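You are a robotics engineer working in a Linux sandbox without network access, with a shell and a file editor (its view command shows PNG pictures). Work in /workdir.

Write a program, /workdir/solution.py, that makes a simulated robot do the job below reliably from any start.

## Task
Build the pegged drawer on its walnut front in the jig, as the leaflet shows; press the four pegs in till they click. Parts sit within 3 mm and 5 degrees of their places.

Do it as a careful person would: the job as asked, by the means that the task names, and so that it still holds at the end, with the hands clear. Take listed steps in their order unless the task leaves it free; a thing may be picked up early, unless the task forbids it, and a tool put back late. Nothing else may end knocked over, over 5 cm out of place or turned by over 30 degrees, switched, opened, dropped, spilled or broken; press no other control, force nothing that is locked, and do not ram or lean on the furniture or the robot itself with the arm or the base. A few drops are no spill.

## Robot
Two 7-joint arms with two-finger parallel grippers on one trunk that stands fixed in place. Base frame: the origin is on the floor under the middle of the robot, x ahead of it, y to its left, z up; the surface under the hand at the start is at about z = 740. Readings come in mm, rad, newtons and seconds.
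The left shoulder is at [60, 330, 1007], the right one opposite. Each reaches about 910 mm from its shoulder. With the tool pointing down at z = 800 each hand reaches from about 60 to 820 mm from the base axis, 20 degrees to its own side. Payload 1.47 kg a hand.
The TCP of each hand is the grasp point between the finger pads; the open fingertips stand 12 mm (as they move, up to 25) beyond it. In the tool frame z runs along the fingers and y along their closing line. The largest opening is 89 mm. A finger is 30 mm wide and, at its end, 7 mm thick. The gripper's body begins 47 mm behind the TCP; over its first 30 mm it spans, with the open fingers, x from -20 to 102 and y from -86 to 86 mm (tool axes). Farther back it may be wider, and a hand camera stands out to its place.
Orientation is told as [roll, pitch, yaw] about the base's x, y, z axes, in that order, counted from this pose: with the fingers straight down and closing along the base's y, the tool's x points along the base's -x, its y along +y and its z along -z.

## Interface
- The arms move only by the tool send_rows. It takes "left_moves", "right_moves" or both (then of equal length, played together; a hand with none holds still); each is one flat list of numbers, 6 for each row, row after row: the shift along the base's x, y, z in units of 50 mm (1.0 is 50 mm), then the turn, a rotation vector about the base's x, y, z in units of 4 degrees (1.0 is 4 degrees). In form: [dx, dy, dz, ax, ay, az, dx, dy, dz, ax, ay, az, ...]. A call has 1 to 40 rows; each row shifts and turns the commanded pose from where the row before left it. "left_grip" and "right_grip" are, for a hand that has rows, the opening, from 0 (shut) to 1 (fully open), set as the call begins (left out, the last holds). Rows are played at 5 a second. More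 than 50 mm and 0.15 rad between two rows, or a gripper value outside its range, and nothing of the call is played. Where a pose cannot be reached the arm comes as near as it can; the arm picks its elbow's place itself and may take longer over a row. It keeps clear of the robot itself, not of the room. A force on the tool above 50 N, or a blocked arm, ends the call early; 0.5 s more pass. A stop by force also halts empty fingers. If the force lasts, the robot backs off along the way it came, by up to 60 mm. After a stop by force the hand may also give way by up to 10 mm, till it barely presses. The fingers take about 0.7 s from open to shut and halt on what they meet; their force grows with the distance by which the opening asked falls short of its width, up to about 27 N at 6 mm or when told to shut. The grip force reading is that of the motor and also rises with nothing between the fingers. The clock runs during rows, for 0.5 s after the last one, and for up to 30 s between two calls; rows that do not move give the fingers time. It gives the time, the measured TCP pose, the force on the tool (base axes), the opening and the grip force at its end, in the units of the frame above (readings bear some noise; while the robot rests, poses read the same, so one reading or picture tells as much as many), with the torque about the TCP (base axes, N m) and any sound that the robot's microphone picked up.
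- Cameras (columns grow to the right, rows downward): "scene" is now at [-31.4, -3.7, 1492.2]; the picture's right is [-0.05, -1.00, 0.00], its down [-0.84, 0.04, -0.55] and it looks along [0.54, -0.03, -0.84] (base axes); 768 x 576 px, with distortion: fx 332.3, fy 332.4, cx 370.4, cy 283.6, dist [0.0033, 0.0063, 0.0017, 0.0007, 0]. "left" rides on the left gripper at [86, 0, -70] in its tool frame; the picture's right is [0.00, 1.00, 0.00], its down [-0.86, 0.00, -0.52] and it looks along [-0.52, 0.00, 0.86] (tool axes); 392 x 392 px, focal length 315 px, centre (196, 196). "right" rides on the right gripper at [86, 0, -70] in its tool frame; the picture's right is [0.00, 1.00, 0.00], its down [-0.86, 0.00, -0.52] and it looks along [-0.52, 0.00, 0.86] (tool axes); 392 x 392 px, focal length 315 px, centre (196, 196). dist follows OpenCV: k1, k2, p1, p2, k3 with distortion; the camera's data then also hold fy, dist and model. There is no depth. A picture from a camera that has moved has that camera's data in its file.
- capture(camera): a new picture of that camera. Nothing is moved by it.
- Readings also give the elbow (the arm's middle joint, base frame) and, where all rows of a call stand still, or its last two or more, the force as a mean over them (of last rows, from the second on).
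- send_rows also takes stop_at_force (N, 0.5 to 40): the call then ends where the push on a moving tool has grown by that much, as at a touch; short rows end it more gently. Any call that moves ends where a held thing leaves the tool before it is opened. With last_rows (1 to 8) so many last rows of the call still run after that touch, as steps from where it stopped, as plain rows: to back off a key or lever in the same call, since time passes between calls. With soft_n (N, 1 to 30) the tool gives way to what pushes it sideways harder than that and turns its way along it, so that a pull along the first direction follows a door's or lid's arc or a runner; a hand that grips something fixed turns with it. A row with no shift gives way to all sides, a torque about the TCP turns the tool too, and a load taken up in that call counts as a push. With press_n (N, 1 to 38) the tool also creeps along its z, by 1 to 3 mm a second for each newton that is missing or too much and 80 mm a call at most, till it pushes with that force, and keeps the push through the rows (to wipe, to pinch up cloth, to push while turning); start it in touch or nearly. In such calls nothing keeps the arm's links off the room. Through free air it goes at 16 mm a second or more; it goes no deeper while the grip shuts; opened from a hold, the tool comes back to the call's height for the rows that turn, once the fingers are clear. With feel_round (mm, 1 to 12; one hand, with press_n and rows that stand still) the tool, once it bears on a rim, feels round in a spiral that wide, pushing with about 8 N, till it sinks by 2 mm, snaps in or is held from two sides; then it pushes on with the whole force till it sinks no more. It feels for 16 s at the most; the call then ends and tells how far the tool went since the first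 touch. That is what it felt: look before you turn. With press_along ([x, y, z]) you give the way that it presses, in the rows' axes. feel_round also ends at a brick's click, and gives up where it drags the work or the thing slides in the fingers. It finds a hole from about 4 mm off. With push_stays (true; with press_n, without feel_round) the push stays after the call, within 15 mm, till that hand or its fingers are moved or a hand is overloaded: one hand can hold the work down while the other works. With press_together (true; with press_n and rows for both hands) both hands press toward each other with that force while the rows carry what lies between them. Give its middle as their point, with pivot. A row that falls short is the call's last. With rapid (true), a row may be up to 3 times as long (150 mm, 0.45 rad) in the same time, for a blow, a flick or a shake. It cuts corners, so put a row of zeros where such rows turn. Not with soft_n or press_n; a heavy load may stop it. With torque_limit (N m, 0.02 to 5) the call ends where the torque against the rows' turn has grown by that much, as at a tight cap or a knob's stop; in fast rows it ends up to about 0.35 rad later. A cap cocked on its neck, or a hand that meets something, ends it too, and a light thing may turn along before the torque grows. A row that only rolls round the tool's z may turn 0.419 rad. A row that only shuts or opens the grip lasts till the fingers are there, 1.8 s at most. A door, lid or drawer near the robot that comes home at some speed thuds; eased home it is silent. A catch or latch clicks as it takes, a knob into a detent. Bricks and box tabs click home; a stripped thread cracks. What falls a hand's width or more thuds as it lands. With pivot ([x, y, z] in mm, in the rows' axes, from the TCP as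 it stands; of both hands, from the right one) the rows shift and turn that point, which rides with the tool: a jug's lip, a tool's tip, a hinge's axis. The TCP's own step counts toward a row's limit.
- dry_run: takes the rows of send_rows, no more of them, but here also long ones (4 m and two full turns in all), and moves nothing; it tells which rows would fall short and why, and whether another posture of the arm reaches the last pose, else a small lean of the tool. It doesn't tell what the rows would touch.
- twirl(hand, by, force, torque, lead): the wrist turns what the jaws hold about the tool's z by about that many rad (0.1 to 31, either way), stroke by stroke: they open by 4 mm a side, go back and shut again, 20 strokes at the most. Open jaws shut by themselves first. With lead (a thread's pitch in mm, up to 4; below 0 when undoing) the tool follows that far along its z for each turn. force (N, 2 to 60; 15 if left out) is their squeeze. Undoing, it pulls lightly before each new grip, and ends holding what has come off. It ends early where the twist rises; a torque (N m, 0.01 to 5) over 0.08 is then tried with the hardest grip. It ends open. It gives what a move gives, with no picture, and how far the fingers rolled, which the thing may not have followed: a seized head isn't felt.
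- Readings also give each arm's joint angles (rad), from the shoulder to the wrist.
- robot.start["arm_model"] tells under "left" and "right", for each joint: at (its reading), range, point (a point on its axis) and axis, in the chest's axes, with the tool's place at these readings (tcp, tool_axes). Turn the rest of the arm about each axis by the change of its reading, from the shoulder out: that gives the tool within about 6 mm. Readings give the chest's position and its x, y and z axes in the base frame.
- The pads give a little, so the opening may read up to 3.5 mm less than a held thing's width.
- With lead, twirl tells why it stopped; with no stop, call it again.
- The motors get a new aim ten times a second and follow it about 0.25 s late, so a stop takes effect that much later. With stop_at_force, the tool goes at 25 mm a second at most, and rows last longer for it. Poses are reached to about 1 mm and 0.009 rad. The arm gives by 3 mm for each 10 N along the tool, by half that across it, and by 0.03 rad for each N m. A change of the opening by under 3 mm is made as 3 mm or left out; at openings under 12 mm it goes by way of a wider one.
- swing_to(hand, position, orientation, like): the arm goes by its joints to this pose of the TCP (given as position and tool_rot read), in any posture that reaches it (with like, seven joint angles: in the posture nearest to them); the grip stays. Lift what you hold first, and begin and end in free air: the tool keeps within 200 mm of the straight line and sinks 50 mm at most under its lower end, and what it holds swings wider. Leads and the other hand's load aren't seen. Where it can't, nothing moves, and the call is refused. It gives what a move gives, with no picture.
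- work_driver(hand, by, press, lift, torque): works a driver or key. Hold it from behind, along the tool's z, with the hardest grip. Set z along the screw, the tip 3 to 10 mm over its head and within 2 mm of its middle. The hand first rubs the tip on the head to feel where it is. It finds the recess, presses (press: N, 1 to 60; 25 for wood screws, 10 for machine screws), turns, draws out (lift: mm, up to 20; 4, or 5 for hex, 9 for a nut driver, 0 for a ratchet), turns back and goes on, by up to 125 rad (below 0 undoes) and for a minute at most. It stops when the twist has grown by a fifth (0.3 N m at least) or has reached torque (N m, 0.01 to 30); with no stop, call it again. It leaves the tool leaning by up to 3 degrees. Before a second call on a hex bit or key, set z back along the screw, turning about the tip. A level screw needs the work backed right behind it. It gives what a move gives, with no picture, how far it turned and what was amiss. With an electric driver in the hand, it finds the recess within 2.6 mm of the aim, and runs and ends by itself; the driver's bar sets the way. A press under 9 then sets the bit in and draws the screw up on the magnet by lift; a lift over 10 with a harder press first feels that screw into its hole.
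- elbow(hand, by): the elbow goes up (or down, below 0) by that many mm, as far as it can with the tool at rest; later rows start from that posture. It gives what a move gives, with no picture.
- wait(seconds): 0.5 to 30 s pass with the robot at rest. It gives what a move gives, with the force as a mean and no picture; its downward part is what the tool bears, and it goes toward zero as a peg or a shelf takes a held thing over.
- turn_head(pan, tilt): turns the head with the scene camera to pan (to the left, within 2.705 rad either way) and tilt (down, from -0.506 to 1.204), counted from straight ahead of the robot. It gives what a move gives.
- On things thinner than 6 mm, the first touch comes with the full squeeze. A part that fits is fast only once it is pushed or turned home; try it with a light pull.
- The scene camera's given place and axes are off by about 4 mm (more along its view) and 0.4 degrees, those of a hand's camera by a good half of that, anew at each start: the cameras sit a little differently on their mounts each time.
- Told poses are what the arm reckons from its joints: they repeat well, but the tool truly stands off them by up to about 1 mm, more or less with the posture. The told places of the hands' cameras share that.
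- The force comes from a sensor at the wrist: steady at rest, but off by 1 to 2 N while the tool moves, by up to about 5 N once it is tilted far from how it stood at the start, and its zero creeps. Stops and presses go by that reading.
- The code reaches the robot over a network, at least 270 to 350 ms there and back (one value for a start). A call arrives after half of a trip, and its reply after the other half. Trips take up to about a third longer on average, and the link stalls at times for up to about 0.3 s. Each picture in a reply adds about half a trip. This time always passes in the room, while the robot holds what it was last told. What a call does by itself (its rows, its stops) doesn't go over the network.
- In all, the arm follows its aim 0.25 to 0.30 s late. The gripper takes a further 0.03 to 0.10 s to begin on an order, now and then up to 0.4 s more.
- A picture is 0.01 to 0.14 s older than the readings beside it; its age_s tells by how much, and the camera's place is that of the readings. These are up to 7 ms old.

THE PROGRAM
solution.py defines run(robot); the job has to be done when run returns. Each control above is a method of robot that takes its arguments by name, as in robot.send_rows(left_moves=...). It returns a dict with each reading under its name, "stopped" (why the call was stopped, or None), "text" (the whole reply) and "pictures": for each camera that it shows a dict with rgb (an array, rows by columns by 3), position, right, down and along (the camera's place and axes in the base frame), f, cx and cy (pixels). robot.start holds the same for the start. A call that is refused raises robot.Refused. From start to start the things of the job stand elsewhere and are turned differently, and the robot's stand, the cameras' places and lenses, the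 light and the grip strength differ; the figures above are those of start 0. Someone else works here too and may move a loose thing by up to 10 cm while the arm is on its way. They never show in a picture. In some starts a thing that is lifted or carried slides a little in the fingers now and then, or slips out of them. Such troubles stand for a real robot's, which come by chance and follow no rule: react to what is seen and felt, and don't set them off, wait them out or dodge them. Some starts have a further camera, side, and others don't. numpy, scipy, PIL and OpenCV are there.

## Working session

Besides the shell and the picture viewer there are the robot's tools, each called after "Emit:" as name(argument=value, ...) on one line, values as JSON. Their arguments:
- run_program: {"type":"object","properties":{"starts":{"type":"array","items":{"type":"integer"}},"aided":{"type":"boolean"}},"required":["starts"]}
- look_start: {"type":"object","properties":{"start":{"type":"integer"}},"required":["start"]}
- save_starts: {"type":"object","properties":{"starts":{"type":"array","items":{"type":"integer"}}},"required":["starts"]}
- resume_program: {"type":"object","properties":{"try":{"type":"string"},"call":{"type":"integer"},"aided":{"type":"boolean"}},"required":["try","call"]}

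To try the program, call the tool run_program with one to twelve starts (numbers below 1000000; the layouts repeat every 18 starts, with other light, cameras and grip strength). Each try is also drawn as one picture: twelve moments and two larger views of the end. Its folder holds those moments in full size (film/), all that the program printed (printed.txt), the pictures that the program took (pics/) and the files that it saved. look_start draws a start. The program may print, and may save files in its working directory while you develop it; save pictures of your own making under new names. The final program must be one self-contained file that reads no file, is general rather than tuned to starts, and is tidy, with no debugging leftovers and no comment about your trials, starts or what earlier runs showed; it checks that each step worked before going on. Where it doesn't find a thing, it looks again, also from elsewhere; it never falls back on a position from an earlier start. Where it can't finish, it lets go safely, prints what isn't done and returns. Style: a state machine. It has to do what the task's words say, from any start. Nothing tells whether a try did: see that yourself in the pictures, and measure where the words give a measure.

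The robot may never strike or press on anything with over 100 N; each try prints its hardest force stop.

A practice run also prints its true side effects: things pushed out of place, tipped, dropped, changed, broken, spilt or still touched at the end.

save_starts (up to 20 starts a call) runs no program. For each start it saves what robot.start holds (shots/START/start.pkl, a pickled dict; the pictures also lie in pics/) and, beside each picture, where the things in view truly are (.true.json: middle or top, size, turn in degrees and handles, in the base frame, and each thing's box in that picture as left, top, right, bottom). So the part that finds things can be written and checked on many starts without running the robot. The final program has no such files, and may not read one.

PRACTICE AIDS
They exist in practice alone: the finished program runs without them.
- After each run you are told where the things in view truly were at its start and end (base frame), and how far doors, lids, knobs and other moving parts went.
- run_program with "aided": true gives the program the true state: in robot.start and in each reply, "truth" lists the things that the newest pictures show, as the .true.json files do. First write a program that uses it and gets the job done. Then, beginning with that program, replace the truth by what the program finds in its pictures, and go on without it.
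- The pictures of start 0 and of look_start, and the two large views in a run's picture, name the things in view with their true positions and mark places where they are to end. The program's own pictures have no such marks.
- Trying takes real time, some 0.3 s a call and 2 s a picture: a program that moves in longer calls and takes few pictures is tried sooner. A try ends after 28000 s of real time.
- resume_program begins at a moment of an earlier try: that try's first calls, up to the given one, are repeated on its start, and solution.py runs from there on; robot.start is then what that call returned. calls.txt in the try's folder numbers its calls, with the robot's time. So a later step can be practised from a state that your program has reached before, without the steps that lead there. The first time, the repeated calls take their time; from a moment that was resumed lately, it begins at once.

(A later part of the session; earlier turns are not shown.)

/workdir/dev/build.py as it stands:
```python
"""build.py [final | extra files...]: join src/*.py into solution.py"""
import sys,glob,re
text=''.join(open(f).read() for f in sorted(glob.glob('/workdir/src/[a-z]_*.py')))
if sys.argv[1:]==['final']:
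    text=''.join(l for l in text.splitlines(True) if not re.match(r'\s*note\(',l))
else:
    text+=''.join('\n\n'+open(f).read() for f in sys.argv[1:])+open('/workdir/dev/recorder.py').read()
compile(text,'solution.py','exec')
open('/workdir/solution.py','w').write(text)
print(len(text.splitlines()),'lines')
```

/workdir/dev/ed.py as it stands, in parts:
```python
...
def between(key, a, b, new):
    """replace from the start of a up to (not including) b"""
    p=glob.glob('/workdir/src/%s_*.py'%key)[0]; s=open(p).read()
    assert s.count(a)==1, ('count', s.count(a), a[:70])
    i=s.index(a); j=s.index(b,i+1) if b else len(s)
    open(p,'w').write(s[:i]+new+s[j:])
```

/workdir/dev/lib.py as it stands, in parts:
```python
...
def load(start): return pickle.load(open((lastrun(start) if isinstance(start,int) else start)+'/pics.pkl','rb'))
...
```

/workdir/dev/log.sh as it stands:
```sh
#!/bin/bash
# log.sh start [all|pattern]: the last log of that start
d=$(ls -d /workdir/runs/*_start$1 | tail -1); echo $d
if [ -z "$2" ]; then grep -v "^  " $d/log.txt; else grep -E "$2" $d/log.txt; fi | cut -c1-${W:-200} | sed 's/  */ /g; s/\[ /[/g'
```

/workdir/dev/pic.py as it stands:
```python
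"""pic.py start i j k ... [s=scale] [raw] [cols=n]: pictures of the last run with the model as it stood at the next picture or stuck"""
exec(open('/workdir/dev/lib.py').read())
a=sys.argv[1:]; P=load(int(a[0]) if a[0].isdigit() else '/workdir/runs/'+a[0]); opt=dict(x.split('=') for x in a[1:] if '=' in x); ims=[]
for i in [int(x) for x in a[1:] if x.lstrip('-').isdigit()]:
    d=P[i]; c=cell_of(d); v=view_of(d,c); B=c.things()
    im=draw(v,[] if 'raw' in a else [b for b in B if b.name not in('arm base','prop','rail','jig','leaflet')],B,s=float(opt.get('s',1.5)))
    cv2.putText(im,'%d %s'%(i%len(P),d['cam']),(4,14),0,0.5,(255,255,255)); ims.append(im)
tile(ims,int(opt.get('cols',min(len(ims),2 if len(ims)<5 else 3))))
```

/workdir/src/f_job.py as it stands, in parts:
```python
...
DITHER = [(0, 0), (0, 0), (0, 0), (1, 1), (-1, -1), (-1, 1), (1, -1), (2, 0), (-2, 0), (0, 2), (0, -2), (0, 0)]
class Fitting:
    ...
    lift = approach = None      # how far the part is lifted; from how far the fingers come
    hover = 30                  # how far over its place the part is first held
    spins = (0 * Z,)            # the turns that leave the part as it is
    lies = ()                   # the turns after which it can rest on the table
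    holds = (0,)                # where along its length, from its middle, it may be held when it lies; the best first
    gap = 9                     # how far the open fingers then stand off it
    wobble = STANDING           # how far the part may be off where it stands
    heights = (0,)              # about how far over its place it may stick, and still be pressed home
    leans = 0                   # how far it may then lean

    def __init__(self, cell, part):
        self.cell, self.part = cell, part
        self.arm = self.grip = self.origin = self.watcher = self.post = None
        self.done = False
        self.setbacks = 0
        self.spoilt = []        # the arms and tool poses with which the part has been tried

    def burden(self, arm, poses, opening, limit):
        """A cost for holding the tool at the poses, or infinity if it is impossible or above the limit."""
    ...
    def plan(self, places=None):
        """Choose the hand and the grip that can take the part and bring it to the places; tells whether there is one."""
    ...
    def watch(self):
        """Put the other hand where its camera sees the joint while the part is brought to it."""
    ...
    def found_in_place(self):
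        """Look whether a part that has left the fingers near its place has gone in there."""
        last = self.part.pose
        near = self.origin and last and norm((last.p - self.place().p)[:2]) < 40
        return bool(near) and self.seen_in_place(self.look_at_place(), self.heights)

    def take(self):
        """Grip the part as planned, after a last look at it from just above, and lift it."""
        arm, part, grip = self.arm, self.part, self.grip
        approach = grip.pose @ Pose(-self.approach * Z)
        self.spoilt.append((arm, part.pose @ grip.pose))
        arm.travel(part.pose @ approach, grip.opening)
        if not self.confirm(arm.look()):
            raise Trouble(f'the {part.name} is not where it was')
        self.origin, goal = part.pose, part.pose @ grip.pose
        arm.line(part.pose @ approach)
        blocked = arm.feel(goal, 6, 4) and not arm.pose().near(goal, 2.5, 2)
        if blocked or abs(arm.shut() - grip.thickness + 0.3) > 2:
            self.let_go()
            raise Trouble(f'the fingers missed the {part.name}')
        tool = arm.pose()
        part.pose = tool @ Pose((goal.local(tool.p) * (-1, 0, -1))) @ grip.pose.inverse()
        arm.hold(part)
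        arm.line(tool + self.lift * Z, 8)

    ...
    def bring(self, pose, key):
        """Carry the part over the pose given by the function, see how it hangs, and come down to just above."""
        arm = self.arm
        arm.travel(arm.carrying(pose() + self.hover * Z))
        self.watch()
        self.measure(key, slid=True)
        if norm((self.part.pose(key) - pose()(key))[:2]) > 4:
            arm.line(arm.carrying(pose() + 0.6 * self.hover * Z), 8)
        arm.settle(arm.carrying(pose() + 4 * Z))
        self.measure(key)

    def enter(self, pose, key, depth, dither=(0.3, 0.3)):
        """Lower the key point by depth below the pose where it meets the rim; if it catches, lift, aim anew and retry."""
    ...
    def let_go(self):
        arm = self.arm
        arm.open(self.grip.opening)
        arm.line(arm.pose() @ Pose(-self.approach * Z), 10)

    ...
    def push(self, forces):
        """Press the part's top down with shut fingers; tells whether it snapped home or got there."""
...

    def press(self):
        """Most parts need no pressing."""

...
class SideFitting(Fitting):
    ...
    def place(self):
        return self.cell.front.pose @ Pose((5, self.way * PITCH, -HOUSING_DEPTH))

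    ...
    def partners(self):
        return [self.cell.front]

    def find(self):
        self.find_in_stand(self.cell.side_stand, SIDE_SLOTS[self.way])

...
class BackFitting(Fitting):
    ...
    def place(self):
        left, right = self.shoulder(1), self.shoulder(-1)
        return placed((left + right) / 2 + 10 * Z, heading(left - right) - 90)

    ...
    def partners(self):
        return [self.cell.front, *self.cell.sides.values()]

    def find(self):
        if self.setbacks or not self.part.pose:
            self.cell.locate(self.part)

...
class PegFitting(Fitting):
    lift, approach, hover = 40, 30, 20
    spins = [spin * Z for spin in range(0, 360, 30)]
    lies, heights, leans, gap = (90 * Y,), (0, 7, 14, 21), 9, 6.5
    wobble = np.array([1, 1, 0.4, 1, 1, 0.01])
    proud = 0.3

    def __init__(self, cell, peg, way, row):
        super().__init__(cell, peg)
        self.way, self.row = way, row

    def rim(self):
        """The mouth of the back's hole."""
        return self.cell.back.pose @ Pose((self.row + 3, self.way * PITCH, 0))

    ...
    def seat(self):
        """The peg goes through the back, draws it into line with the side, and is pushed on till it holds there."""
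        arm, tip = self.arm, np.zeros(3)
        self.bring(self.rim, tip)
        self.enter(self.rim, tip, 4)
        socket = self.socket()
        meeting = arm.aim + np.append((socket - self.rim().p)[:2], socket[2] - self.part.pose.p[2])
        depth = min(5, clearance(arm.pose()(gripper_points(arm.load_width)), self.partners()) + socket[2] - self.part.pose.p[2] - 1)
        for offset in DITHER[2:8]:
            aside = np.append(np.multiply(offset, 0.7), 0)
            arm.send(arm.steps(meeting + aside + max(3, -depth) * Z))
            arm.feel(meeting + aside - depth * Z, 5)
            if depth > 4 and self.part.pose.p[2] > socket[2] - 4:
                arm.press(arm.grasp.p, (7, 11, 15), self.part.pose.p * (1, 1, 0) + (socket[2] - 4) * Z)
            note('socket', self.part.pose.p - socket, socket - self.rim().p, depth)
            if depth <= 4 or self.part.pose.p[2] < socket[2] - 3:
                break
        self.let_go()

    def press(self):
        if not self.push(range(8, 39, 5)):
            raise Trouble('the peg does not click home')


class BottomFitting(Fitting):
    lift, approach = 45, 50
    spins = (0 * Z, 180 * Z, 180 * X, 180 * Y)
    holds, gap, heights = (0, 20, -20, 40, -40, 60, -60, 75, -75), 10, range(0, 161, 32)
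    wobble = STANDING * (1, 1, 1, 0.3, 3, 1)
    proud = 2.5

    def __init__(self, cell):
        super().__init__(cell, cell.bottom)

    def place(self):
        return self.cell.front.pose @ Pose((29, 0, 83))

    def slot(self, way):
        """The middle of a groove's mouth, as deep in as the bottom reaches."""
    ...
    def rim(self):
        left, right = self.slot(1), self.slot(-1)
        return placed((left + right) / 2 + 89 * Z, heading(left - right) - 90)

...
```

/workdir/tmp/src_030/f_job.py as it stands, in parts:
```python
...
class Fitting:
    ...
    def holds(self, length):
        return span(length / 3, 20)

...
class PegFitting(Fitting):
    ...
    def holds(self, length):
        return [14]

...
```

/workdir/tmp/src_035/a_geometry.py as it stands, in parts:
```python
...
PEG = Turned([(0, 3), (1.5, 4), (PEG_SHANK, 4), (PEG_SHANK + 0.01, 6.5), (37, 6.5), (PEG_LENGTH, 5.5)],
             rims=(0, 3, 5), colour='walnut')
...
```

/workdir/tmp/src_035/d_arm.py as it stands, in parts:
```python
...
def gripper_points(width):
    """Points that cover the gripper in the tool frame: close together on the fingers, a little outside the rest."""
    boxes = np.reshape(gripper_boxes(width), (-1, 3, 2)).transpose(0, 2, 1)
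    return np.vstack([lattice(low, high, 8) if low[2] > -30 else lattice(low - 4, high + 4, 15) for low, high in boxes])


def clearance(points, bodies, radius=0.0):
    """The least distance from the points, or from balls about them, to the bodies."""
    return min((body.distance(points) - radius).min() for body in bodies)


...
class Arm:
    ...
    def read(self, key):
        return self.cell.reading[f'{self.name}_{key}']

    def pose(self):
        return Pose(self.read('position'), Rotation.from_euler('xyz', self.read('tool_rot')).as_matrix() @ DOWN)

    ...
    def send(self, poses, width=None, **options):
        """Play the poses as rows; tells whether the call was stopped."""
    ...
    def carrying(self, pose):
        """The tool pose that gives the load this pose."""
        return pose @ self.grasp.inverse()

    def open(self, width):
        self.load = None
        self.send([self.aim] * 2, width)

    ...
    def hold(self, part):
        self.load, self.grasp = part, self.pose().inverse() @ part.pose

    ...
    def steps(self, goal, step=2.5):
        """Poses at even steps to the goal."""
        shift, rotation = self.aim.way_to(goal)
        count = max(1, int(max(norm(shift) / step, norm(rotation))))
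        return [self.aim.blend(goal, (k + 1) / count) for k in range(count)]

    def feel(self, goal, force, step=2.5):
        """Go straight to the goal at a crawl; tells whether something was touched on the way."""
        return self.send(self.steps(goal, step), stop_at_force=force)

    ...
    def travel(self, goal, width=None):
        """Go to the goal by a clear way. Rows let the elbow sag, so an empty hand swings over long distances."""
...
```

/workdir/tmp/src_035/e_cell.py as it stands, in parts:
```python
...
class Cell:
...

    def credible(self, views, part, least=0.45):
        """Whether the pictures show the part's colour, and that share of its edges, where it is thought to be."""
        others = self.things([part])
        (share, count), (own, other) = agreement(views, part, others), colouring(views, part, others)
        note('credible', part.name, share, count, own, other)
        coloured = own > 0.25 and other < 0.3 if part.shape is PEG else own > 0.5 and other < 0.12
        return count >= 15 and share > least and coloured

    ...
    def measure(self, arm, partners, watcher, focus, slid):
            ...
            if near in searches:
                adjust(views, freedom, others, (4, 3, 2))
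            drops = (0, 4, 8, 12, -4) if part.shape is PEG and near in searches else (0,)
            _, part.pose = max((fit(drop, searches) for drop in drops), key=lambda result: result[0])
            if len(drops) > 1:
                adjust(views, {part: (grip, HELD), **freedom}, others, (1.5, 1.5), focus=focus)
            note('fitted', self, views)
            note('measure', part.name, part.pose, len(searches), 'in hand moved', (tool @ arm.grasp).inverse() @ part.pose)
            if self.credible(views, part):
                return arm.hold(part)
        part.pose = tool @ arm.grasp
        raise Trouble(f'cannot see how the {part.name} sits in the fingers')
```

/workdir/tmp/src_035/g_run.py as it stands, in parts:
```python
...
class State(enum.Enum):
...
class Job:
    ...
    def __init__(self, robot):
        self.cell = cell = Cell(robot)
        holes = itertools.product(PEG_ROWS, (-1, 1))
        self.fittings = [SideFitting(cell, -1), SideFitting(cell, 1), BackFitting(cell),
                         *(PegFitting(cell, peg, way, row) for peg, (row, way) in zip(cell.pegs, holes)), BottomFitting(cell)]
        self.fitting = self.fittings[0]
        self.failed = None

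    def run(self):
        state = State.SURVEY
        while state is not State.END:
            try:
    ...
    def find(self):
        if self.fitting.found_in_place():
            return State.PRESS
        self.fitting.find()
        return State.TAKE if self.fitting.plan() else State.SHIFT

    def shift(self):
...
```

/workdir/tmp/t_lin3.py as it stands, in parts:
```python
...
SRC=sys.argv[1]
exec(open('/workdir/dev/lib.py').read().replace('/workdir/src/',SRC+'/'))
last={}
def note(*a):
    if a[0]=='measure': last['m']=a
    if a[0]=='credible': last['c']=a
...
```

```bash
cd /workdir && python3 - <<'EOF'
import sys; sys.path.insert(0,'/workdir/dev'); from ed import *
between('f','''        """The peg goes through the back, draws it into line''','''    def press(self):
        if not self.push(range''','''        """The peg goes through the back and draws it into line with the side. If the fingers have room, they push it on till it holds."""
        arm, peg, tip = self.arm, self.part, np.zeros(3)
        self.bring(self.rim, tip)
        self.enter(self.rim, tip, 4)
        socket = self.socket()
        way = np.append((socket - self.rim().p)[:2], socket[2] - peg.pose.p[2])
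        meeting, room = arm.aim + way, clearance(arm.pose()(gripper_points(arm.load_width)), self.partners()) + way[2] - 1
        if room < 4.5:
            arm.feel(meeting - room * Z, 5)
            note('socket shallow', room)
            return self.let_go()
        for offset in DITHER[2:8]:
            aside = np.append(np.multiply(offset, 0.7), 0)
            arm.send(arm.steps(meeting + aside + 3 * Z))
            arm.feel(meeting + aside - 4.5 * Z, 5)
            if peg.pose.p[2] > socket[2] - 3.5:
                arm.press(arm.grasp.p, (7, 11, 15), np.append(peg.pose.p[:2], socket[2] - 4))
            note('socket', peg.pose.p - socket, socket - self.rim().p, room)
            if peg.pose.p[2] < socket[2] - 2.5:
                break
        self.let_go()

''')
rep('f','''    leans = 0                   # how far it may then lean
''','''    leans = 0                   # how far it may then lean
    loose = np.inf              # from this height on it is only caught on a rim, and can be lifted off
''')
rep('f','''    proud = 0.3
''','''    proud, loose = 0.3, 15.5
''')
rep('f','''    proud = 2.5
''','''    proud, loose = 2.5, 30
''')
rep('f','''    def take(self):
        """Grip the part''','''    def caught(self):
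        return self.part.pose.p[2] > self.place().p[2] + self.loose

    def take(self):
        """Grip the part''')
rep('g','''        if self.fitting.found_in_place():
            return State.PRESS
        self.fitting.find()
        return State.TAKE if self.fitting.plan() else State.SHIFT
''','''        fitting = self.fitting
        if fitting.found_in_place():
            return State.TAKE if self.failed is State.PRESS and fitting.caught() and fitting.plan() else State.PRESS
        fitting.find()
        return State.TAKE if fitting.plan() else State.SHIFT
''')
# measuring: large parts must show more of their edges
rep('e','''            if self.credible(views, part):
                return arm.hold(part)''','''            if self.credible(views, part, 0.45 if part.shape is PEG else 0.57):
                return arm.hold(part)''')
rep('e','def credible(self, views, part, least=0.45):','def credible(self, views, part, least):')
rep('f','''        arm.travel(arm.carrying(pose() + self.hover * Z))
        self.watch()''','''        arm.travel(arm.carrying(pose() + (self.hover + 15 * bool(self.setbacks)) * Z))
        self.watch()''')
EOF
grep -n "credible(" src/*.py
```

```text
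src/e_cell.py:108:    def credible(self, views, part, least):
src/e_cell.py:174:            if self.credible(views, part, 0.55 if part.shape is PEG else 0.62):
src/e_cell.py:317:            if self.credible(views, part, 0.45 if part.shape is PEG else 0.57):
src/f_job.py:181:        return part.pose.near(before, 8, 12) and cell.credible([view], part, 0.45 if part.shape is PEG else 0.62)
src/f_job.py:200:            if part.pose.near(self.place() + above * Z, 2.5, 3 + self.leans * (above > 14)) and cell.credible(views, part, 0.5):
```

```bash
cd /workdir && grep -l "" runs/*/printed.txt | wc -l; grep -H "slipped out" runs/*/printed.txt | sed 's/runs\///; s/\/printed.txt//' ; ls dev/ ; ls runs | tail -3
```

```text
83
023_start10:stopped: the back slipped out of the fingers
024_start10:seat: the back slipped out of the fingers
030_start3:seat: the back slipped out of the fingers
032_start5:seat: the right side slipped out of the fingers
033_start10:seat: the peg slipped out of the fingers
033_start12:seat: the peg slipped out of the fingers
033_start5:seat: the peg slipped out of the fingers
035_start12:take: the right side slipped out of the fingers
035_start12:seat: the back slipped out of the fingers
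035_start19:seat: the peg slipped out of the fingers
base.py
build.py
collect.py
crop.py
ed.py
geo.py
layout.py
lib.py
log.sh
mont.py
pic.py
recorder.py
truth.py
x_hull.py
x_scan.py
x_settle.py
x_touch.py
035_start5
035_start6
035_start9
```

```bash
cd /workdir && python3 dev/build.py && cp -r src tmp/src_036 && wc -l solution.py
```

```text
2354 lines
2354 solution.py
```

Emit:
run_program(starts=[100,101,102,103,104,105,106,107,108,109,110,111])

```text
start 100: the program ran to its end; ended at 878 s after 419 calls; force stops 0; side effects: none; picture: runs/036_start100/film.png
truly, at the start (base frame, mm): left maple side middle [465.0, 265.0, 832.0], turned -90.0 degrees; right maple side middle [465.0, 195.0, 831.0], turned -90.0 degrees; housed maple back middle [349.0, -430.0, 748.0], turned -127.0 degrees; sliding plywood bottom middle [478.0, -360.0, 835.0], turned -90.0 degrees; button peg middle [330.0, 284.0, 763.0], turned -90.0 degrees; button peg middle [330.0, 248.0, 763.0], turned -90.0 degrees; button peg middle [330.0, 212.0, 763.0], turned -90.0 degrees; button peg middle [330.0, 176.0, 763.0], turned -90.0 degrees; grooved drawer front middle [430.0, -50.0, 761.0], turned -90.0 degrees; leaflet middle [694.0, 199.0, 873.0], turned -81.0 degrees
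truly, at the end (base frame, mm): left maple side middle [435.0, 57.0, 847.0], turned -90.0 degrees; right maple side middle [435.0, -158.0, 846.0], turned -90.0 degrees; housed maple back middle [427.0, -50.0, 924.0], turned -90.0 degrees; sliding plywood bottom middle [459.0, -50.0, 852.0], turned -90.0 degrees; button peg middle [415.0, 57.0, 923.0], turned -90.0 degrees; button peg middle [443.0, 57.0, 923.0], turned -90.0 degrees; button peg middle [444.0, -158.0, 923.0], turned -105.0 degrees; button peg middle [416.0, -158.0, 923.0], turned -90.0 degrees
The drawer is built.
cpu 144 s, 100 pictures, 245 moves

start 101: the program ran to its end; ended at 1172 s after 516 calls; force stops 0; side effects: none; picture: runs/036_start101/film.png
truly, at the start (base frame, mm): left maple side middle [465.0, 315.0, 832.0], turned -90.0 degrees; right maple side middle [465.0, 245.0, 831.0], turned -90.0 degrees; housed maple back middle [334.0, -284.0, 748.0], turned 27.0 degrees; sliding plywood bottom middle [478.0, -310.0, 835.0], turned -90.0 degrees; button peg middle [330.0, 334.0, 763.0], turned -90.0 degrees; button peg middle [330.0, 298.0, 763.0], turned -90.0 degrees; button peg middle [330.0, 262.0, 763.0], turned -90.0 degrees; button peg middle [326.0, 195.0, 745.0], turned 92.0 degrees; leaflet middle [690.0, 44.0, 873.0], turned -100.0 degrees; grooved drawer front middle [430.0, 0.0, 761.0], turned -90.0 degrees
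truly, at the end (base frame, mm): left maple side middle [435.0, 107.0, 847.0], turned -91.0 degrees; right maple side middle [434.0, -108.0, 846.0], turned -90.0 degrees; housed maple back middle [427.0, 0.0, 924.0], turned -90.0 degrees; sliding plywood bottom middle [478.0, -310.0, 835.0], turned -90.0 degrees; button peg middle [415.0, 107.0, 923.0], turned -90.0 degrees; button peg middle [442.0, -108.0, 923.0], turned -90.0 degrees; button peg middle [414.0, -108.0, 923.0], turned -90.0 degrees; button peg middle [327.0, 195.0, 745.0], turned 92.0 degrees
Not done: peg, bottom.
cpu 210 s, 103 pictures, 297 moves

start 102: the program ran to its end; ended at 887 s after 433 calls; force stops 0; side effects: none; picture: runs/036_start102/film.png
truly, at the start (base frame, mm): left maple side middle [515.0, 265.0, 832.0], turned -90.0 degrees; right maple side middle [515.0, 195.0, 831.0], turned -90.0 degrees; housed maple back middle [647.0, -109.0, 748.0], turned -105.0 degrees; sliding plywood bottom middle [528.0, -360.0, 835.0], turned -90.0 degrees; button peg middle [380.0, 284.0, 763.0], turned -90.0 degrees; button peg middle [380.0, 248.0, 763.0], turned -90.0 degrees; button peg middle [380.0, 212.0, 763.0], turned -90.0 degrees; button peg middle [380.0, 176.0, 763.0], turned -90.0 degrees; grooved drawer front middle [480.0, -50.0, 761.0], turned -90.0 degrees; leaflet middle [832.0, 28.0, 873.0], turned -90.0 degrees
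truly, at the end (base frame, mm): left maple side middle [484.0, 57.0, 847.0], turned -90.0 degrees; right maple side middle [485.0, -158.0, 846.0], turned -90.0 degrees; housed maple back middle [477.0, -50.0, 924.0], turned -90.0 degrees; sliding plywood bottom middle [509.0, -50.0, 852.0], turned -90.0 degrees; button peg middle [465.0, 57.0, 923.0], turned -91.0 degrees; button peg middle [493.0, 57.0, 923.0], turned -89.0 degrees; button peg middle [493.0, -158.0, 923.0], turned 0.0 degrees; button peg middle [465.0, -158.0, 923.0], turned -90.0 degrees
The drawer is built.
cpu 128 s, 103 pictures, 252 moves

start 103: the program ran to its end; ended at 655 s after 258 calls; force stops 0; side effects: none; picture: runs/036_start103/film.png
truly, at the start (base frame, mm): left maple side middle [465.0, 365.0, 832.0], turned -90.0 degrees; right maple side middle [465.0, 295.0, 831.0], turned -90.0 degrees; housed maple back middle [293.0, -71.0, 748.0], turned -70.0 degrees; sliding plywood bottom middle [478.0, -260.0, 835.0], turned -90.0 degrees; button peg middle [330.0, 384.0, 763.0], turned -90.0 degrees; button peg middle [330.0, 348.0, 763.0], turned -90.0 degrees; button peg middle [330.0, 312.0, 763.0], turned -90.0 degrees; button peg middle [330.0, 240.0, 745.0], turned 72.0 degrees; grooved drawer front middle [430.0, 50.0, 761.0], turned -90.0 degrees; leaflet middle [725.0, 169.0, 873.0], turned -89.0 degrees
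truly, at the end (base frame, mm): left maple side middle [465.0, 365.0, 832.0], turned -90.0 degrees; right maple side middle [380.0, 294.0, 801.0], turned -89.0 degrees; housed maple back middle [293.0, -71.0, 748.0], turned -70.0 degrees; sliding plywood bottom middle [478.0, -260.0, 835.0], turned -90.0 degrees; button peg middle [330.0, 384.0, 763.0], turned -90.0 degrees; button peg middle [330.0, 348.0, 763.0], turned -90.0 degrees; button peg middle [330.0, 312.0, 763.0], turned -90.0 degrees; button peg middle [330.0, 240.0, 745.0], turned 72.0 degrees
take: the right side slipped out of the fingers
take: the right hand has no clear way
take: the right hand has no clear way
take: the right hand has no clear way
take: the right hand has no clear way
take: the right hand has no clear way
take: the right hand has no clear way
take: the right hand has no clear way
Not done: right side, left side, back, peg, peg, peg, peg, bottom.
cpu 189 s, 44 pictures, 139 moves

start 104: the program ran to its end; ended at 1102 s after 522 calls; force stops 0; side effects: none; picture: runs/036_start104/film.png
truly, at the start (base frame, mm): left maple side middle [615.0, 115.0, 832.0], turned -90.0 degrees; right maple side middle [615.0, 45.0, 831.0], turned -90.0 degrees; housed maple back middle [484.0, -586.0, 748.0], turned -27.0 degrees; sliding plywood bottom middle [628.0, -510.0, 835.0], turned -90.0 degrees; button peg middle [470.0, 172.0, 745.0], turned 90.0 degrees; button peg middle [480.0, 98.0, 763.0], turned -90.0 degrees; button peg middle [480.0, 62.0, 763.0], turned -90.0 degrees; button peg middle [480.0, 26.0, 763.0], turned -90.0 degrees; grooved drawer front middle [580.0, -200.0, 761.0], turned -90.0 degrees
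truly, at the end (base frame, mm): left maple side middle [585.0, -92.0, 847.0], turned -90.0 degrees; right maple side middle [585.0, -308.0, 846.0], turned -90.0 degrees; housed maple back middle [577.0, -200.0, 924.0], turned -90.0 degrees; sliding plywood bottom middle [609.0, -200.0, 852.0], turned -90.0 degrees; button peg middle [593.0, -92.0, 923.0], turned -28.0 degrees; button peg middle [565.0, -92.0, 923.0], turned -90.0 degrees; button peg middle [593.0, -308.0, 923.0], turned -67.0 degrees; button peg middle [565.0, -308.0, 923.0], turned -75.0 degrees
The drawer is built.
cpu 219 s, 113 pictures, 305 moves

start 105: the program ran to its end; ended at 835 s after 422 calls; force stops 0; side effects: none; picture: runs/036_start105/film.png
truly, at the start (base frame, mm): left maple side middle [615.0, 265.0, 832.0], turned -90.0 degrees; right maple side middle [615.0, 195.0, 831.0], turned -90.0 degrees; housed maple back middle [510.0, -407.0, 748.0], turned 76.0 degrees; sliding plywood bottom middle [628.0, -360.0, 835.0], turned -90.0 degrees; button peg middle [419.0, 271.0, 745.0], turned -45.0 degrees; button peg middle [480.0, 248.0, 763.0], turned -90.0 degrees; button peg middle [480.0, 212.0, 763.0], turned -90.0 degrees; button peg middle [480.0, 176.0, 763.0], turned -90.0 degrees; grooved drawer front middle [580.0, -50.0, 761.0], turned -90.0 degrees
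truly, at the end (base frame, mm): left maple side middle [585.0, 58.0, 847.0], turned -90.0 degrees; right maple side middle [584.0, -157.0, 846.0], turned -90.0 degrees; housed maple back middle [577.0, -50.0, 925.0], turned -90.0 degrees; sliding plywood bottom middle [609.0, -50.0, 852.0], turned -90.0 degrees; button peg middle [594.0, 58.0, 923.0], turned 152.0 degrees; button peg middle [566.0, 58.0, 923.0], turned -89.0 degrees; button peg middle [593.0, -157.0, 923.0], turned -30.0 degrees; button peg middle [565.0, -157.0, 923.0], turned -60.0 degrees
The drawer is built.
cpu 120 s, 99 pictures, 248 moves

start 106: the program ran to its end; ended at 1063 s after 467 calls; force stops 0; side effects: none; picture: runs/036_start106/film.png
truly, at the start (base frame, mm): left maple side middle [515.0, 265.0, 832.0], turned -90.0 degrees; right maple side middle [515.0, 195.0, 831.0], turned -90.0 degrees; housed maple back middle [612.0, -164.0, 748.0], turned -87.0 degrees; sliding plywood bottom middle [528.0, -360.0, 835.0], turned -90.0 degrees; button peg middle [380.0, 284.0, 763.0], turned -90.0 degrees; button peg middle [380.0, 248.0, 763.0], turned -90.0 degrees; button peg middle [380.0, 212.0, 763.0], turned -90.0 degrees; button peg middle [380.0, 176.0, 763.0], turned -90.0 degrees; grooved drawer front middle [480.0, -50.0, 761.0], turned -90.0 degrees
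truly, at the end (base frame, mm): left maple side middle [485.0, 57.0, 847.0], turned -90.0 degrees; right maple side middle [485.0, -158.0, 846.0], turned -90.0 degrees; housed maple back middle [477.0, -50.0, 925.0], turned -90.0 degrees; sliding plywood bottom middle [509.0, -51.0, 852.0], turned -90.0 degrees; button peg middle [465.0, 57.0, 923.0], turned -90.0 degrees; button peg middle [493.0, 57.0, 923.0], turned -90.0 degrees; button peg middle [493.0, -158.0, 923.0], turned 0.0 degrees; button peg middle [465.0, -158.0, 923.0], turned -90.0 degrees
seat: cannot see how the back sits in the fingers
seat: cannot see how the back sits in the fingers
seat: cannot see how the back sits in the fingers
The drawer is built.
cpu 221 s, 113 pictures, 269 moves

start 107: the program ran to its end; ended at 1097 s after 495 calls; force stops 0; side effects: none; picture: runs/036_start107/film.png
truly, at the start (base frame, mm): left maple side middle [465.0, 315.0, 832.0], turned -90.0 degrees; right maple side middle [465.0, 245.0, 831.0], turned -90.0 degrees; housed maple back middle [342.0, -348.0, 748.0], turned -116.0 degrees; sliding plywood bottom middle [478.0, -310.0, 835.0], turned -90.0 degrees; button peg middle [257.0, 340.0, 745.0], turned -29.0 degrees; button peg middle [330.0, 298.0, 763.0], turned -90.0 degrees; button peg middle [330.0, 262.0, 763.0], turned -90.0 degrees; button peg middle [330.0, 226.0, 763.0], turned -90.0 degrees; grooved drawer front middle [430.0, 0.0, 761.0], turned -90.0 degrees; leaflet middle [646.0, 262.0, 873.0], turned -84.0 degrees
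truly, at the end (base frame, mm): left maple side middle [435.0, 107.0, 847.0], turned -90.0 degrees; right maple side middle [435.0, -108.0, 846.0], turned -90.0 degrees; housed maple back middle [427.0, 0.0, 925.0], turned -90.0 degrees; sliding plywood bottom middle [459.0, 0.0, 852.0], turned -90.0 degrees; button peg middle [444.0, 107.0, 923.0], turned 134.0 degrees; button peg middle [416.0, 107.0, 923.0], turned -65.0 degrees; button peg middle [443.0, -108.0, 923.0], turned -90.0 degrees; button peg middle [415.0, -108.0, 924.0], turned -90.0 degrees
The drawer is built.
cpu 204 s, 112 pictures, 290 moves

start 108: the program ran to its end; ended at 845 s after 434 calls; force stops 0; side effects: none; picture: runs/036_start108/film.png
truly, at the start (base frame, mm): left maple side middle [515.0, 265.0, 832.0], turned -90.0 degrees; right maple side middle [515.0, 195.0, 831.0], turned -90.0 degrees; housed maple back middle [328.0, -257.0, 748.0], turned -65.0 degrees; sliding plywood bottom middle [528.0, -360.0, 835.0], turned -90.0 degrees; button peg middle [381.0, 370.0, 745.0], turned 164.0 degrees; button peg middle [380.0, 248.0, 763.0], turned -90.0 degrees; button peg middle [380.0, 212.0, 763.0], turned -90.0 degrees; button peg middle [380.0, 176.0, 763.0], turned -90.0 degrees; grooved drawer front middle [480.0, -50.0, 761.0], turned -90.0 degrees; leaflet middle [756.0, 98.0, 873.0], turned -76.0 degrees
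truly, at the end (base frame, mm): left maple side middle [484.0, 57.0, 846.0], turned -90.0 degrees; right maple side middle [485.0, -158.0, 846.0], turned -90.0 degrees; housed maple back middle [477.0, -50.0, 924.0], turned -90.0 degrees; sliding plywood bottom middle [508.0, -49.0, 852.0], turned -90.0 degrees; button peg middle [492.0, 57.0, 923.0], turned 91.0 degrees; button peg middle [464.0, 57.0, 923.0], turned -90.0 degrees; button peg middle [493.0, -158.0, 923.0], turned 0.0 degrees; button peg middle [465.0, -158.0, 923.0], turned -91.0 degrees
The drawer is built.
cpu 128 s, 102 pictures, 253 moves

start 109: the program ran to its end; ended at 1022 s after 470 calls; force stops 0; side effects: none; picture: runs/036_start109/film.png
truly, at the start (base frame, mm): left maple side middle [615.0, 215.0, 832.0], turned -90.0 degrees; right maple side middle [615.0, 145.0, 831.0], turned -90.0 degrees; housed maple back middle [559.0, -501.0, 748.0], turned -94.0 degrees; sliding plywood bottom middle [628.0, -410.0, 835.0], turned -90.0 degrees; button peg middle [480.0, 234.0, 763.0], turned -90.0 degrees; button peg middle [480.0, 198.0, 763.0], turned -90.0 degrees; button peg middle [480.0, 162.0, 763.0], turned -90.0 degrees; button peg middle [480.0, 126.0, 763.0], turned -90.0 degrees; grooved drawer front middle [580.0, -100.0, 761.0], turned -90.0 degrees
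truly, at the end (base frame, mm): left maple side middle [585.0, 8.0, 847.0], turned -90.0 degrees; right maple side middle [585.0, -208.0, 846.0], turned -90.0 degrees; housed maple back middle [577.0, -100.0, 925.0], turned -90.0 degrees; sliding plywood bottom middle [609.0, -100.0, 852.0], turned -90.0 degrees; button peg middle [565.0, 8.0, 923.0], turned -87.0 degrees; button peg middle [593.0, 8.0, 923.0], turned -90.0 degrees; button peg middle [593.0, -208.0, 923.0], turned -60.0 degrees; button peg middle [565.0, -208.0, 923.0], turned -90.0 degrees
take: the right side is not where it was
seat: the right side does not go into its housing
The drawer is built.
cpu 182 s, 108 pictures, 275 moves

start 110: the program ran to its end; ended at 1169 s after 545 calls; force stops 0; side effects: none; picture: runs/036_start110/film.png
truly, at the start (base frame, mm): left maple side middle [615.0, 265.0, 832.0], turned -90.0 degrees; right maple side middle [615.0, 195.0, 831.0], turned -90.0 degrees; housed maple back middle [508.0, -489.0, 748.0], turned -114.0 degrees; sliding plywood bottom middle [628.0, -360.0, 835.0], turned -90.0 degrees; button peg middle [532.0, 347.0, 745.0], turned 59.0 degrees; button peg middle [480.0, 248.0, 763.0], turned -90.0 degrees; button peg middle [480.0, 212.0, 763.0], turned -90.0 degrees; button peg middle [480.0, 176.0, 763.0], turned -90.0 degrees; grooved drawer front middle [580.0, -50.0, 761.0], turned -90.0 degrees
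truly, at the end (base frame, mm): left maple side middle [585.0, 57.0, 847.0], turned -90.0 degrees; right maple side middle [584.0, -158.0, 846.0], turned -90.0 degrees; housed maple back middle [577.0, -51.0, 924.0], turned -90.0 degrees; sliding plywood bottom middle [628.0, -360.0, 835.0], turned -90.0 degrees; button peg middle [701.0, 303.0, 746.0], turned 6.0 degrees; button peg middle [565.0, 57.0, 923.0], turned -93.0 degrees; button peg middle [592.0, -158.0, 923.0], turned -55.0 degrees; button peg middle [564.0, -158.0, 923.0], turned -61.0 degrees
seat: the peg slipped out of the fingers
shift: neither hand can get at the peg as it lies
shift: neither hand can get at the peg as it lies
shift: neither hand can get at the peg as it lies
shift: neither hand can get at the peg as it lies
shift: neither hand can get at the peg as it lies
shift: neither hand can get at the peg as it lies
shift: neither hand can get at the peg as it lies
Not done: peg, bottom.
cpu 219 s, 115 pictures, 307 moves

start 111: the program ran to its end; ended at 926 s after 419 calls; force stops 0; side effects: none; picture: runs/036_start111/film.png
truly, at the start (base frame, mm): left maple side middle [465.0, 315.0, 832.0], turned -90.0 degrees; right maple side middle [465.0, 245.0, 831.0], turned -90.0 degrees; housed maple back middle [330.0, -425.0, 748.0], turned -5.0 degrees; sliding plywood bottom middle [478.0, -310.0, 835.0], turned -90.0 degrees; button peg middle [330.0, 334.0, 763.0], turned -90.0 degrees; button peg middle [330.0, 298.0, 763.0], turned -90.0 degrees; button peg middle [330.0, 262.0, 763.0], turned -90.0 degrees; button peg middle [330.0, 226.0, 763.0], turned -90.0 degrees; grooved drawer front middle [430.0, 0.0, 761.0], turned -90.0 degrees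; leaflet middle [712.0, 189.0, 873.0], turned -87.0 degrees
truly, at the end (base frame, mm): left maple side middle [435.0, 107.0, 846.0], turned -90.0 degrees; right maple side middle [435.0, -108.0, 846.0], turned -90.0 degrees; housed maple back middle [427.0, 0.0, 924.0], turned -90.0 degrees; sliding plywood bottom middle [459.0, 0.0, 852.0], turned -90.0 degrees; button peg middle [416.0, 107.0, 924.0], turned -90.0 degrees; button peg middle [444.0, 107.0, 923.0], turned -90.0 degrees; button peg middle [443.0, -108.0, 923.0], turned -118.0 degrees; button peg middle [415.0, -108.0, 923.0], turned -90.0 degrees
The drawer is built.
cpu 140 s, 100 pictures, 244 moves
```

```bash
cd /workdir; python3 dev/collect.py 2>/dev/null | tail -2; ls runs/036_start101; W=150 dev/log.sh 101 | grep -v "^credible" | tail -62 | awk '!/^plan peg/ || ++n%8==1'
```

```text
calls.txt
film
film.png
log.txt
pics
pics.pkl
printed.txt
solution.py
stuck.pkl
refit peg [307.96 201.19 743.44 114.85 -35.59 133.53] 0.83 72
refit peg [307.98 201.2 743.48 114.86 -35.59 133.53] 0.83 72
refit peg [343.58 187.29 743.34 -7.02 -85.43 -35.2 ] 0.46 56
refit peg [343.08 186.46 743.28 -8.23 -85.45 -36.5 ] 0.39 56
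lies peg [17]
lies [307.98 201.2 743.48 114.86 -35.59 133.53]
refit rack [329.07 279.99 740.03 0. -0. -0.03] 0.98 437
blob peg [334.3 197.62 740. ]
refit peg [308.28 200.78 743.49 53.57 66.83 34.49] 0.76 67
refit peg [308.27 200.8 743.51 53.58 66.82 34.47] 0.79 66
refit peg [342.96 186.01 743.45 -88.56 -24.45 72.73] 0.42 57
refit peg [343.41 186.74 743.46 -88.49 -25.79 73.97] 0.36 55
lies peg [15]
lies [308.27 200.8 743.51 53.58 66.82 34.47]
refit rack [329.15 279.98 740.04 0. -0. -0.03] 0.99 429
blob peg [334.09 197.98 740. ]
refit peg [308.35 200.91 743.61 44.17 72.26 22.5 ] 0.86 63
refit peg [308.32 200.94 743.66 44.21 72.23 22.44] 0.86 63
refit peg [343.63 187.27 743.58 -94.11 -15.29 85.62] 0.62 56
refit peg [343.49 187.12 743.6 -94.05 -14.7 85.1 ] 0.64 55
lies peg [16, 4]
lies [308.32 200.94 743.66 44.21 72.23 22.44]
refit rack [329.08 279.93 740.05 0. -0. -0.02] 0.98 430
blob peg [333.26 198.16 740. ]
refit peg [308.28 201.14 743.51 52.97 67.2 33.6 ] 0.75 64
refit peg [308.26 201.17 743.55 53. 67.17 33.56] 0.73 64
refit peg [343.71 187.13 743.41 -88.87 -25.69 75.35] 0.50 58
refit peg [343.28 186.18 743.38 -88.94 -24.15 73.92] 0.54 54
lies peg [11]
lies [308.26 201.17 743.55 53. 67.17 33.56]
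refit rack [329.2 279.99 740.05 0. -0. -0.04] 0.98 422
blob peg [333.97 197.98 740. ]
refit peg [308.07 201.34 743.65 72.38 51.96 59.44] 0.88 73
refit peg [308.1 201.35 743.73 72.38 51.97 59.44] 0.88 72
refit peg [343.27 186.57 743.53 -74.44 -45.79 49.05] 0.52 54
refit peg [343.23 186.4 743.49 -74.51 -45.65 48.89] 0.49 55
lies peg [18]
lies [308.1 201.35 743.73 72.38 51.97 59.44]
refit rack [329.47 279.92 740.06 0. -0. -0.03] 0.93 433
blob peg [334.82 197.95 740. ]
refit peg [308.05 201.13 743.5 100.66 12.13 102.5 ] 0.76 58
refit peg [308.06 201.16 743.53 100.65 12.1 102.47] 0.76 58
refit peg [343.53 187.39 743.49 -40.92 -73.38 3.54] 0.55 55
refit peg [343.51 187.38 743.51 -40.92 -73.38 3.54] 0.53 53
lies peg [12]
lies [308.06 201.16 743.53 100.65 12.1 102.47]
refit rack [329.15 279.99 740.06 0.01 -0. -0.04] 0.99 423
blob peg [336.99 197.4 740. ]
refit peg [308.31 200.84 743.47 -9.46 85.56 -38.64] 0.64 56
refit peg [308.3 200.85 743.49 -9.47 85.56 -38.64] 0.66 56
refit peg [343.52 186.92 743.47 104.37 -57.58 -132.35] 0.56 55
refit peg [343.67 186.94 743.46 104.38 -57.35 -132.24] 0.52 56
lies peg [8]
lies [308.3 200.85 743.49 -9.47 85.56 -38.64]
refit rack [329.29 279.85 740.07 0.01 -0. -0.05] 0.98 426
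blob peg [333.72 198.06 740. ]
refit peg [308.29 201.17 743.6 68.54 55.47 54.09] 0.73 71
refit peg [308.31 201.16 743.64 68.54 55.48 54.1 ] 0.73 71
refit peg [344.11 187.51 743.55 -77.17 -43.32 56.04] 0.49 57
refit peg [343.54 186.29 743.5 -77.75 -41.64 54.25] 0.49 55
lies peg [13]
lies [308.31 201.16 743.64 68.54 55.48 54.1 ]
```

```bash
cd /workdir && W=150 dev/log.sh 103 | grep -v "^credible" | sed -n 18,75p;  W=150 dev/log.sh 110 | grep -v "^credible" | tail -32
```

```text
plan right side left 1.74 [0. 0. 145.61 180. -0. 0. ]
refit right side [465.9 295.94 745.71 -0.03 -0.34 0.16] 0.99 238
TROUBLE the right side slipped out of the fingers
refit side stand [464.97 331.17 740.01 -0. -0. 0.07] 0.68 231
refit right side [462.6 293.77 746. 0.03 -0.03 -0.87] 0.13 311
blob right side [409.53 312.99 760.17]
lies right side []
lies right side [287, 212, 196, 245]
lies [465.93 296.5 806.19 0.84 -93.78 0.89]
plan right side right 13.21 [32.86 0. 107.28 161.44 0. -79.61]
makes way left
stuck right [320.46 293.81 873.23 -168.14 -1.64 -63.34]
TROUBLE the right hand has no clear way
refit side stand [464.8 331.18 740.01 -0. -0. 0.04] 0.63 218
refit right side [463.68 296.15 746.04 -0.09 0.09 -0.82] 0.10 288
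blob right side [409.33 312.84 760.2 ]
lies right side []
lies right side [216, 294, 246, 192]
lies [465.72 296.74 806.12 0.83 -93.74 0.9 ]
plan right side right 13.79 [32.86 0. 107.28 -0. -127.5 0. ]
makes way left
stuck right [320.29 294.06 873.27 -1.36 138.76 0.4 ]
TROUBLE the right hand has no clear way
refit side stand [464.98 331.05 740.01 -0. -0. 0.07] 0.60 215
refit right side [462.62 296.16 745.98 0.02 -0.07 -1. ] 0.10 302
blob right side [409.19 312.92 760.18]
lies right side []
lies right side [291, 220, 194, 244]
lies [465.59 296.53 806.16 0.81 -93.73 0.9 ]
plan right side right 17.20 [32.86 0. 107.28 161.44 0. -79.61]
makes way left
stuck right [320.18 293.9 873.33 -168.19 -1.63 -63.27]
TROUBLE the right hand has no clear way
refit side stand [464.94 331.2 740.01 -0. -0. 0.02] 0.66 234
refit right side [462.64 296.27 746.02 0.14 0.02 -0.95] 0.11 303
blob right side [409.36 312.86 760.2 ]
lies right side []
lies right side [192, 248, 291, 216]
lies [465.88 296.56 806.21 0.8 -93.68 0.9 ]
plan right side right 17.77 [32.86 0. 107.28 -0. -127.5 0. ]
makes way left
stuck right [320.53 293.95 873.51 -1.34 138.82 0.37]
TROUBLE the right hand has no clear way
refit side stand [465.1 331.27 740.01 -0. -0. 0.03] 0.65 231
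refit right side [465.11 296.4 745.98 -0.09 -0.06 -0.95] 0.12 296
blob right side [409.56 312.97 760.13]
lies right side []
lies right side [245, 190, 216, 288]
lies [465.7 296.63 806.2 0.81 -93.72 0.89]
plan right side right 21.20 [32.86 0. 107.28 161.44 0. -79.61]
makes way left
stuck right [320.29 294. 873.38 -168.19 -1.62 -63.26]
TROUBLE the right hand has no clear way
refit side stand [465.02 331.08 740.02 -0. -0. 0.04] 0.62 225
refit right side [462.58 293.65 746.01 -0.04 -0.05 -0.9 ] 0.13 316
blob right side [409.15 312.87 760.18]
lies right side []
lies right side [249, 222, 222, 292]
refit peg [702.87 283.06 743.6 -59.28 -69.26 -69.67] 0.97 59
refit peg [702.87 283.04 743.63 -59.28 -69.26 -69.66] 0.98 58
lies peg [18]
lies [702.87 283.04 743.63 -59.28 -69.26 -69.66]
TROUBLE neither hand can get at the peg as it lies
refit rack [480.13 228.79 740.05 0.01 0. 0.08] 0.99 426
blob peg [698.13 294.44 740. ]
refit peg [702.98 283. 743.45 -45.11 -85.06 -88.61] 0.88 69
refit peg [702.96 283.05 743.5 -45.1 -85.06 -88.6 ] 0.89 70
refit peg [698.66 319.94 743.4 56.49 -82.11 98.23] 0.59 70
refit peg [699.32 320. 743.28 54.65 -82.66 96.72] 0.60 67
lies peg [17, 3]
lies [702.96 283.05 743.5 -45.1 -85.06 -88.6 ]
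TROUBLE neither hand can get at the peg as it lies
refit rack [480.35 228.97 740.05 0.01 0. 0.07] 0.99 419
blob peg [697.17 297.79 740. ]
refit peg [702.86 283.05 743.49 -67.1 -57.71 -56.09] 0.97 64
refit peg [702.85 283.04 743.53 -67.11 -57.71 -56.1 ] 0.97 64
refit peg [698.74 320.94 743.47 74.4 -51.21 65.74] 0.61 62
refit peg [698.98 320.72 743.47 73.9 -51.69 65.08] 0.62 66
lies peg [18, 5]
lies [702.85 283.04 743.53 -67.11 -57.71 -56.1 ]
TROUBLE neither hand can get at the peg as it lies
refit rack [480.1 228.78 740.06 0.01 0. 0.07] 1.00 424
blob peg [697.61 296.22 740. ]
refit peg [703.12 283.2 743.42 -60.64 75.55 90.43] 0.95 66
refit peg [703.1 283.22 743.46 -60.62 75.56 90.42] 0.95 66
refit peg [699.52 320.51 743.36 51.74 78.89 -82.24] 0.66 67
refit peg [699.9 320.57 743.24 52.63 78.59 -83.07] 0.68 71
lies peg [19, 7]
lies [703.1 283.22 743.46 -60.62 75.56 90.42]
TROUBLE neither hand can get at the peg as it lies
```

```bash
cd /workdir && grep -n "" runs/036_start101/log.txt | sed 's/  */ /g; s/\[ /[/g' | grep -v "credible\|refit peg" | tail -32 | cut -c1-190; python3 - <<'EOF'
exec(open('/workdir/dev/lib.py').read())
for s in (101,103,110): print(s,len(load(s)))
EOF
python3 dev/pic.py 101 -1 -2 s=1.3; cp tmp/m.png tmp/a.png; python3 dev/pic.py 103 -1 -2 s=1.3;  cp tmp/m.png tmp/b.png; python3 dev/pic.py 110 -1 -2 s=0.7; python3 -c "
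import cv2,numpy as np
I=[cv2.imread('/workdir/tmp/'+n+'.png') for n in 'abm']; W=max(i.shape[1] for i in I)
print([i.shape for i in I])
I=[cv2.resize(i,None,fx=1020/i.shape[1],fy=1020/i.shape[1]) for i in I]
cv2.imwrite('/workdir/tmp/m.png',np.vstack(I))"
```

```text
590:refit rack [329.15 279.99 740.06 0.01 -0. -0.04] 0.99 423
591: send l t=1095.1 p=[329.1 280.3 1070.3] tilt=[0. -0.1] yaw=20.3 F=[-0.1, -0.4, 0.1] w=88.8 q=[0.2 -0.7 0. 2.3 0. 1.5 -2.6] 
592: swing l t=1099.2 p=[150.2 710.5 1106.5] tilt=[0.1 0.1] yaw=-99.8 F=[0.0, -0.3, 0.1] w=88.8 q=[-1.3 -0.3 -0. 1.9 -0. 1.5 0.1] 
593: pic 98 scene t=1099
594:blob peg [336.99 197.4 740. ]
595: swing l t=1104.2 p=[364.1 244.6 1070.1] tilt=[-25.9 15. ] yaw=59.8 F=[0.5, -0.3, -0.5] w=88.8 q=[-0. -0.4 -0. 2.1 0.4 1.7 -2.2] 
596: send l t=1107.4 p=[364.4 245.1 830.6] tilt=[-25.9 15. ] yaw=59.9 F=[0.3, -0.4, -0.6] w=88.8 q=[0. -0.1 -0. 2.6 0.5 1. -2.5] 
597: pic 99 left t=1107
604:lies peg [8]
605:lies [308.3 200.85 743.49 -9.47 85.56 -38.64]
606: send l t=1119.2 p=[365.2 245.5 1070.7] tilt=[-26. 14.9] yaw=60.0 F=[0.1, -0.3, -0.7] w=88.8 q=[0. -0.4 -0.1 2.1 0.4 1.7 -2.2] 
607: swing l t=1124.4 p=[290.6 198.7 1069.8] tilt=[-19.3 5. ] yaw=-104.9 F=[0.5, -0.5, -0.4] w=88.8 q=[0.2 -0.8 -0. 2.4 0.3 1.5 1.5] 
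608: send l t=1128.0 p=[291.1 199.5 800.6] tilt=[-19.3 5.3] yaw=-105.0 F=[0.3, -0.5, -0.3] w=0.0 q=[0.3 -0.3 0. 3. 0.6 0.6 1.1] 
609: send l t=1130.2 p=[291.5 199.4 771.3] tilt=[-19.3 5.3] yaw=-104.9 F=[0.4, -0.3, -0.1] w=0.0 q=[0.4 -0.2 -0. 2.9 0.8 0.5 1. ] 
610: send l t=1132.1 p=[301.3 196.3 770.6] tilt=[-19.2 5.6] yaw=-104.9 F=[-0.5, -0.3, 0.1] w=0.0 q=[0.4 -0.2 -0. 2.9 0.8 0.5 1. ] stopped in row 5 (left hand): the force on the tool changed 
611: send l t=1134.2 p=[298.5 197.1 801. ] tilt=[-19.2 5.4] yaw=-105.0 F=[0.5, -0.3, -0.4] w=0.0 q=[0.3 -0.3 -0. 2.9 0.6 0.6 1.1] 
612: send l t=1138.1 p=[298.4 197.8 1070.6] tilt=[-19.3 5.1] yaw=-105.1 F=[0.4, -0.3, -0.5] w=0.0 q=[0.2 -0.7 -0. 2.4 0.3 1.5 1.5] 
613: swing l t=1143.8 p=[329.2 279.7 1070.1] tilt=[-0. 0.1] yaw=19.8 F=[0.3, -0.4, -0.1] w=0.0 q=[0.2 -0.7 0. 2.3 0. 1.5 -2.6] 
614: send l t=1146.6 p=[329.3 280.4 880.4] tilt=[-0.1 -0.1] yaw=20.3 F=[0.3, -0.6, 0.2] w=88.8 q=[0.2 -0.6 0. 2.8 0. 0.9 -2.6] 
615: pic 100 left t=1147
616:refit rack [329.29 279.85 740.07 0.01 -0. -0.05] 0.98 426
617: send l t=1151.0 p=[329.1 280.7 1069.9] tilt=[-0. -0.2] yaw=20.3 F=[0.2, -0.6, -0.3] w=88.8 q=[0.2 -0.7 0. 2.3 0. 1.5 -2.6] 
618: swing l t=1155.0 p=[149.7 710.1 1106.8] tilt=[-0.2 -0.3] yaw=-99.8 F=[0.2, -0.2, 0.0] w=88.8 q=[-1.3 -0.3 -0. 1.9 -0. 1.5 0.1] 
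619: pic 101 scene t=1155
620:blob peg [333.72 198.06 740. ]
621: swing l t=1160.1 p=[381.2 225.6 1069.9] tilt=[-15.2 26.1] yaw=39.9 F=[0.6, -0.1, -0.3] w=88.8 q=[0. -0.1 0.1 1.9 0.3 1.8 -2.4] 
622: send l t=1163.4 p=[381.4 225.9 830.8] tilt=[-14.7 26. ] yaw=39.9 F=[0.5, -0.2, 0.0] w=88.8 q=[0. 0.1 0.1 2.3 0.3 1.1 -2.5] 
623: pic 102 left t=1163
630:lies peg [13]
631:lies [308.31 201.16 743.64 68.54 55.48 54.1 ]
632: send l t=1168.1 p=[381.5 226.1 1070.8] tilt=[-14.7 25.9] yaw=40.1 F=[0.7, -0.3, -0.2] w=88.8 q=[0. -0.1 0.1 1.9 0.3 1.8 -2.4] 
633: swing l t=1171.9 p=[150.4 709.5 1106.8] tilt=[0.2 0.1] yaw=-99.9 F=[0.2, -0.9, 0.5] w=88.8 q=[-1.3 -0.3 -0. 1.9 -0. 1.5 0.1] 
101 103
103 44
110 115
[(749, 1996, 3), (510, 1020, 3), (274, 548, 3)]
```

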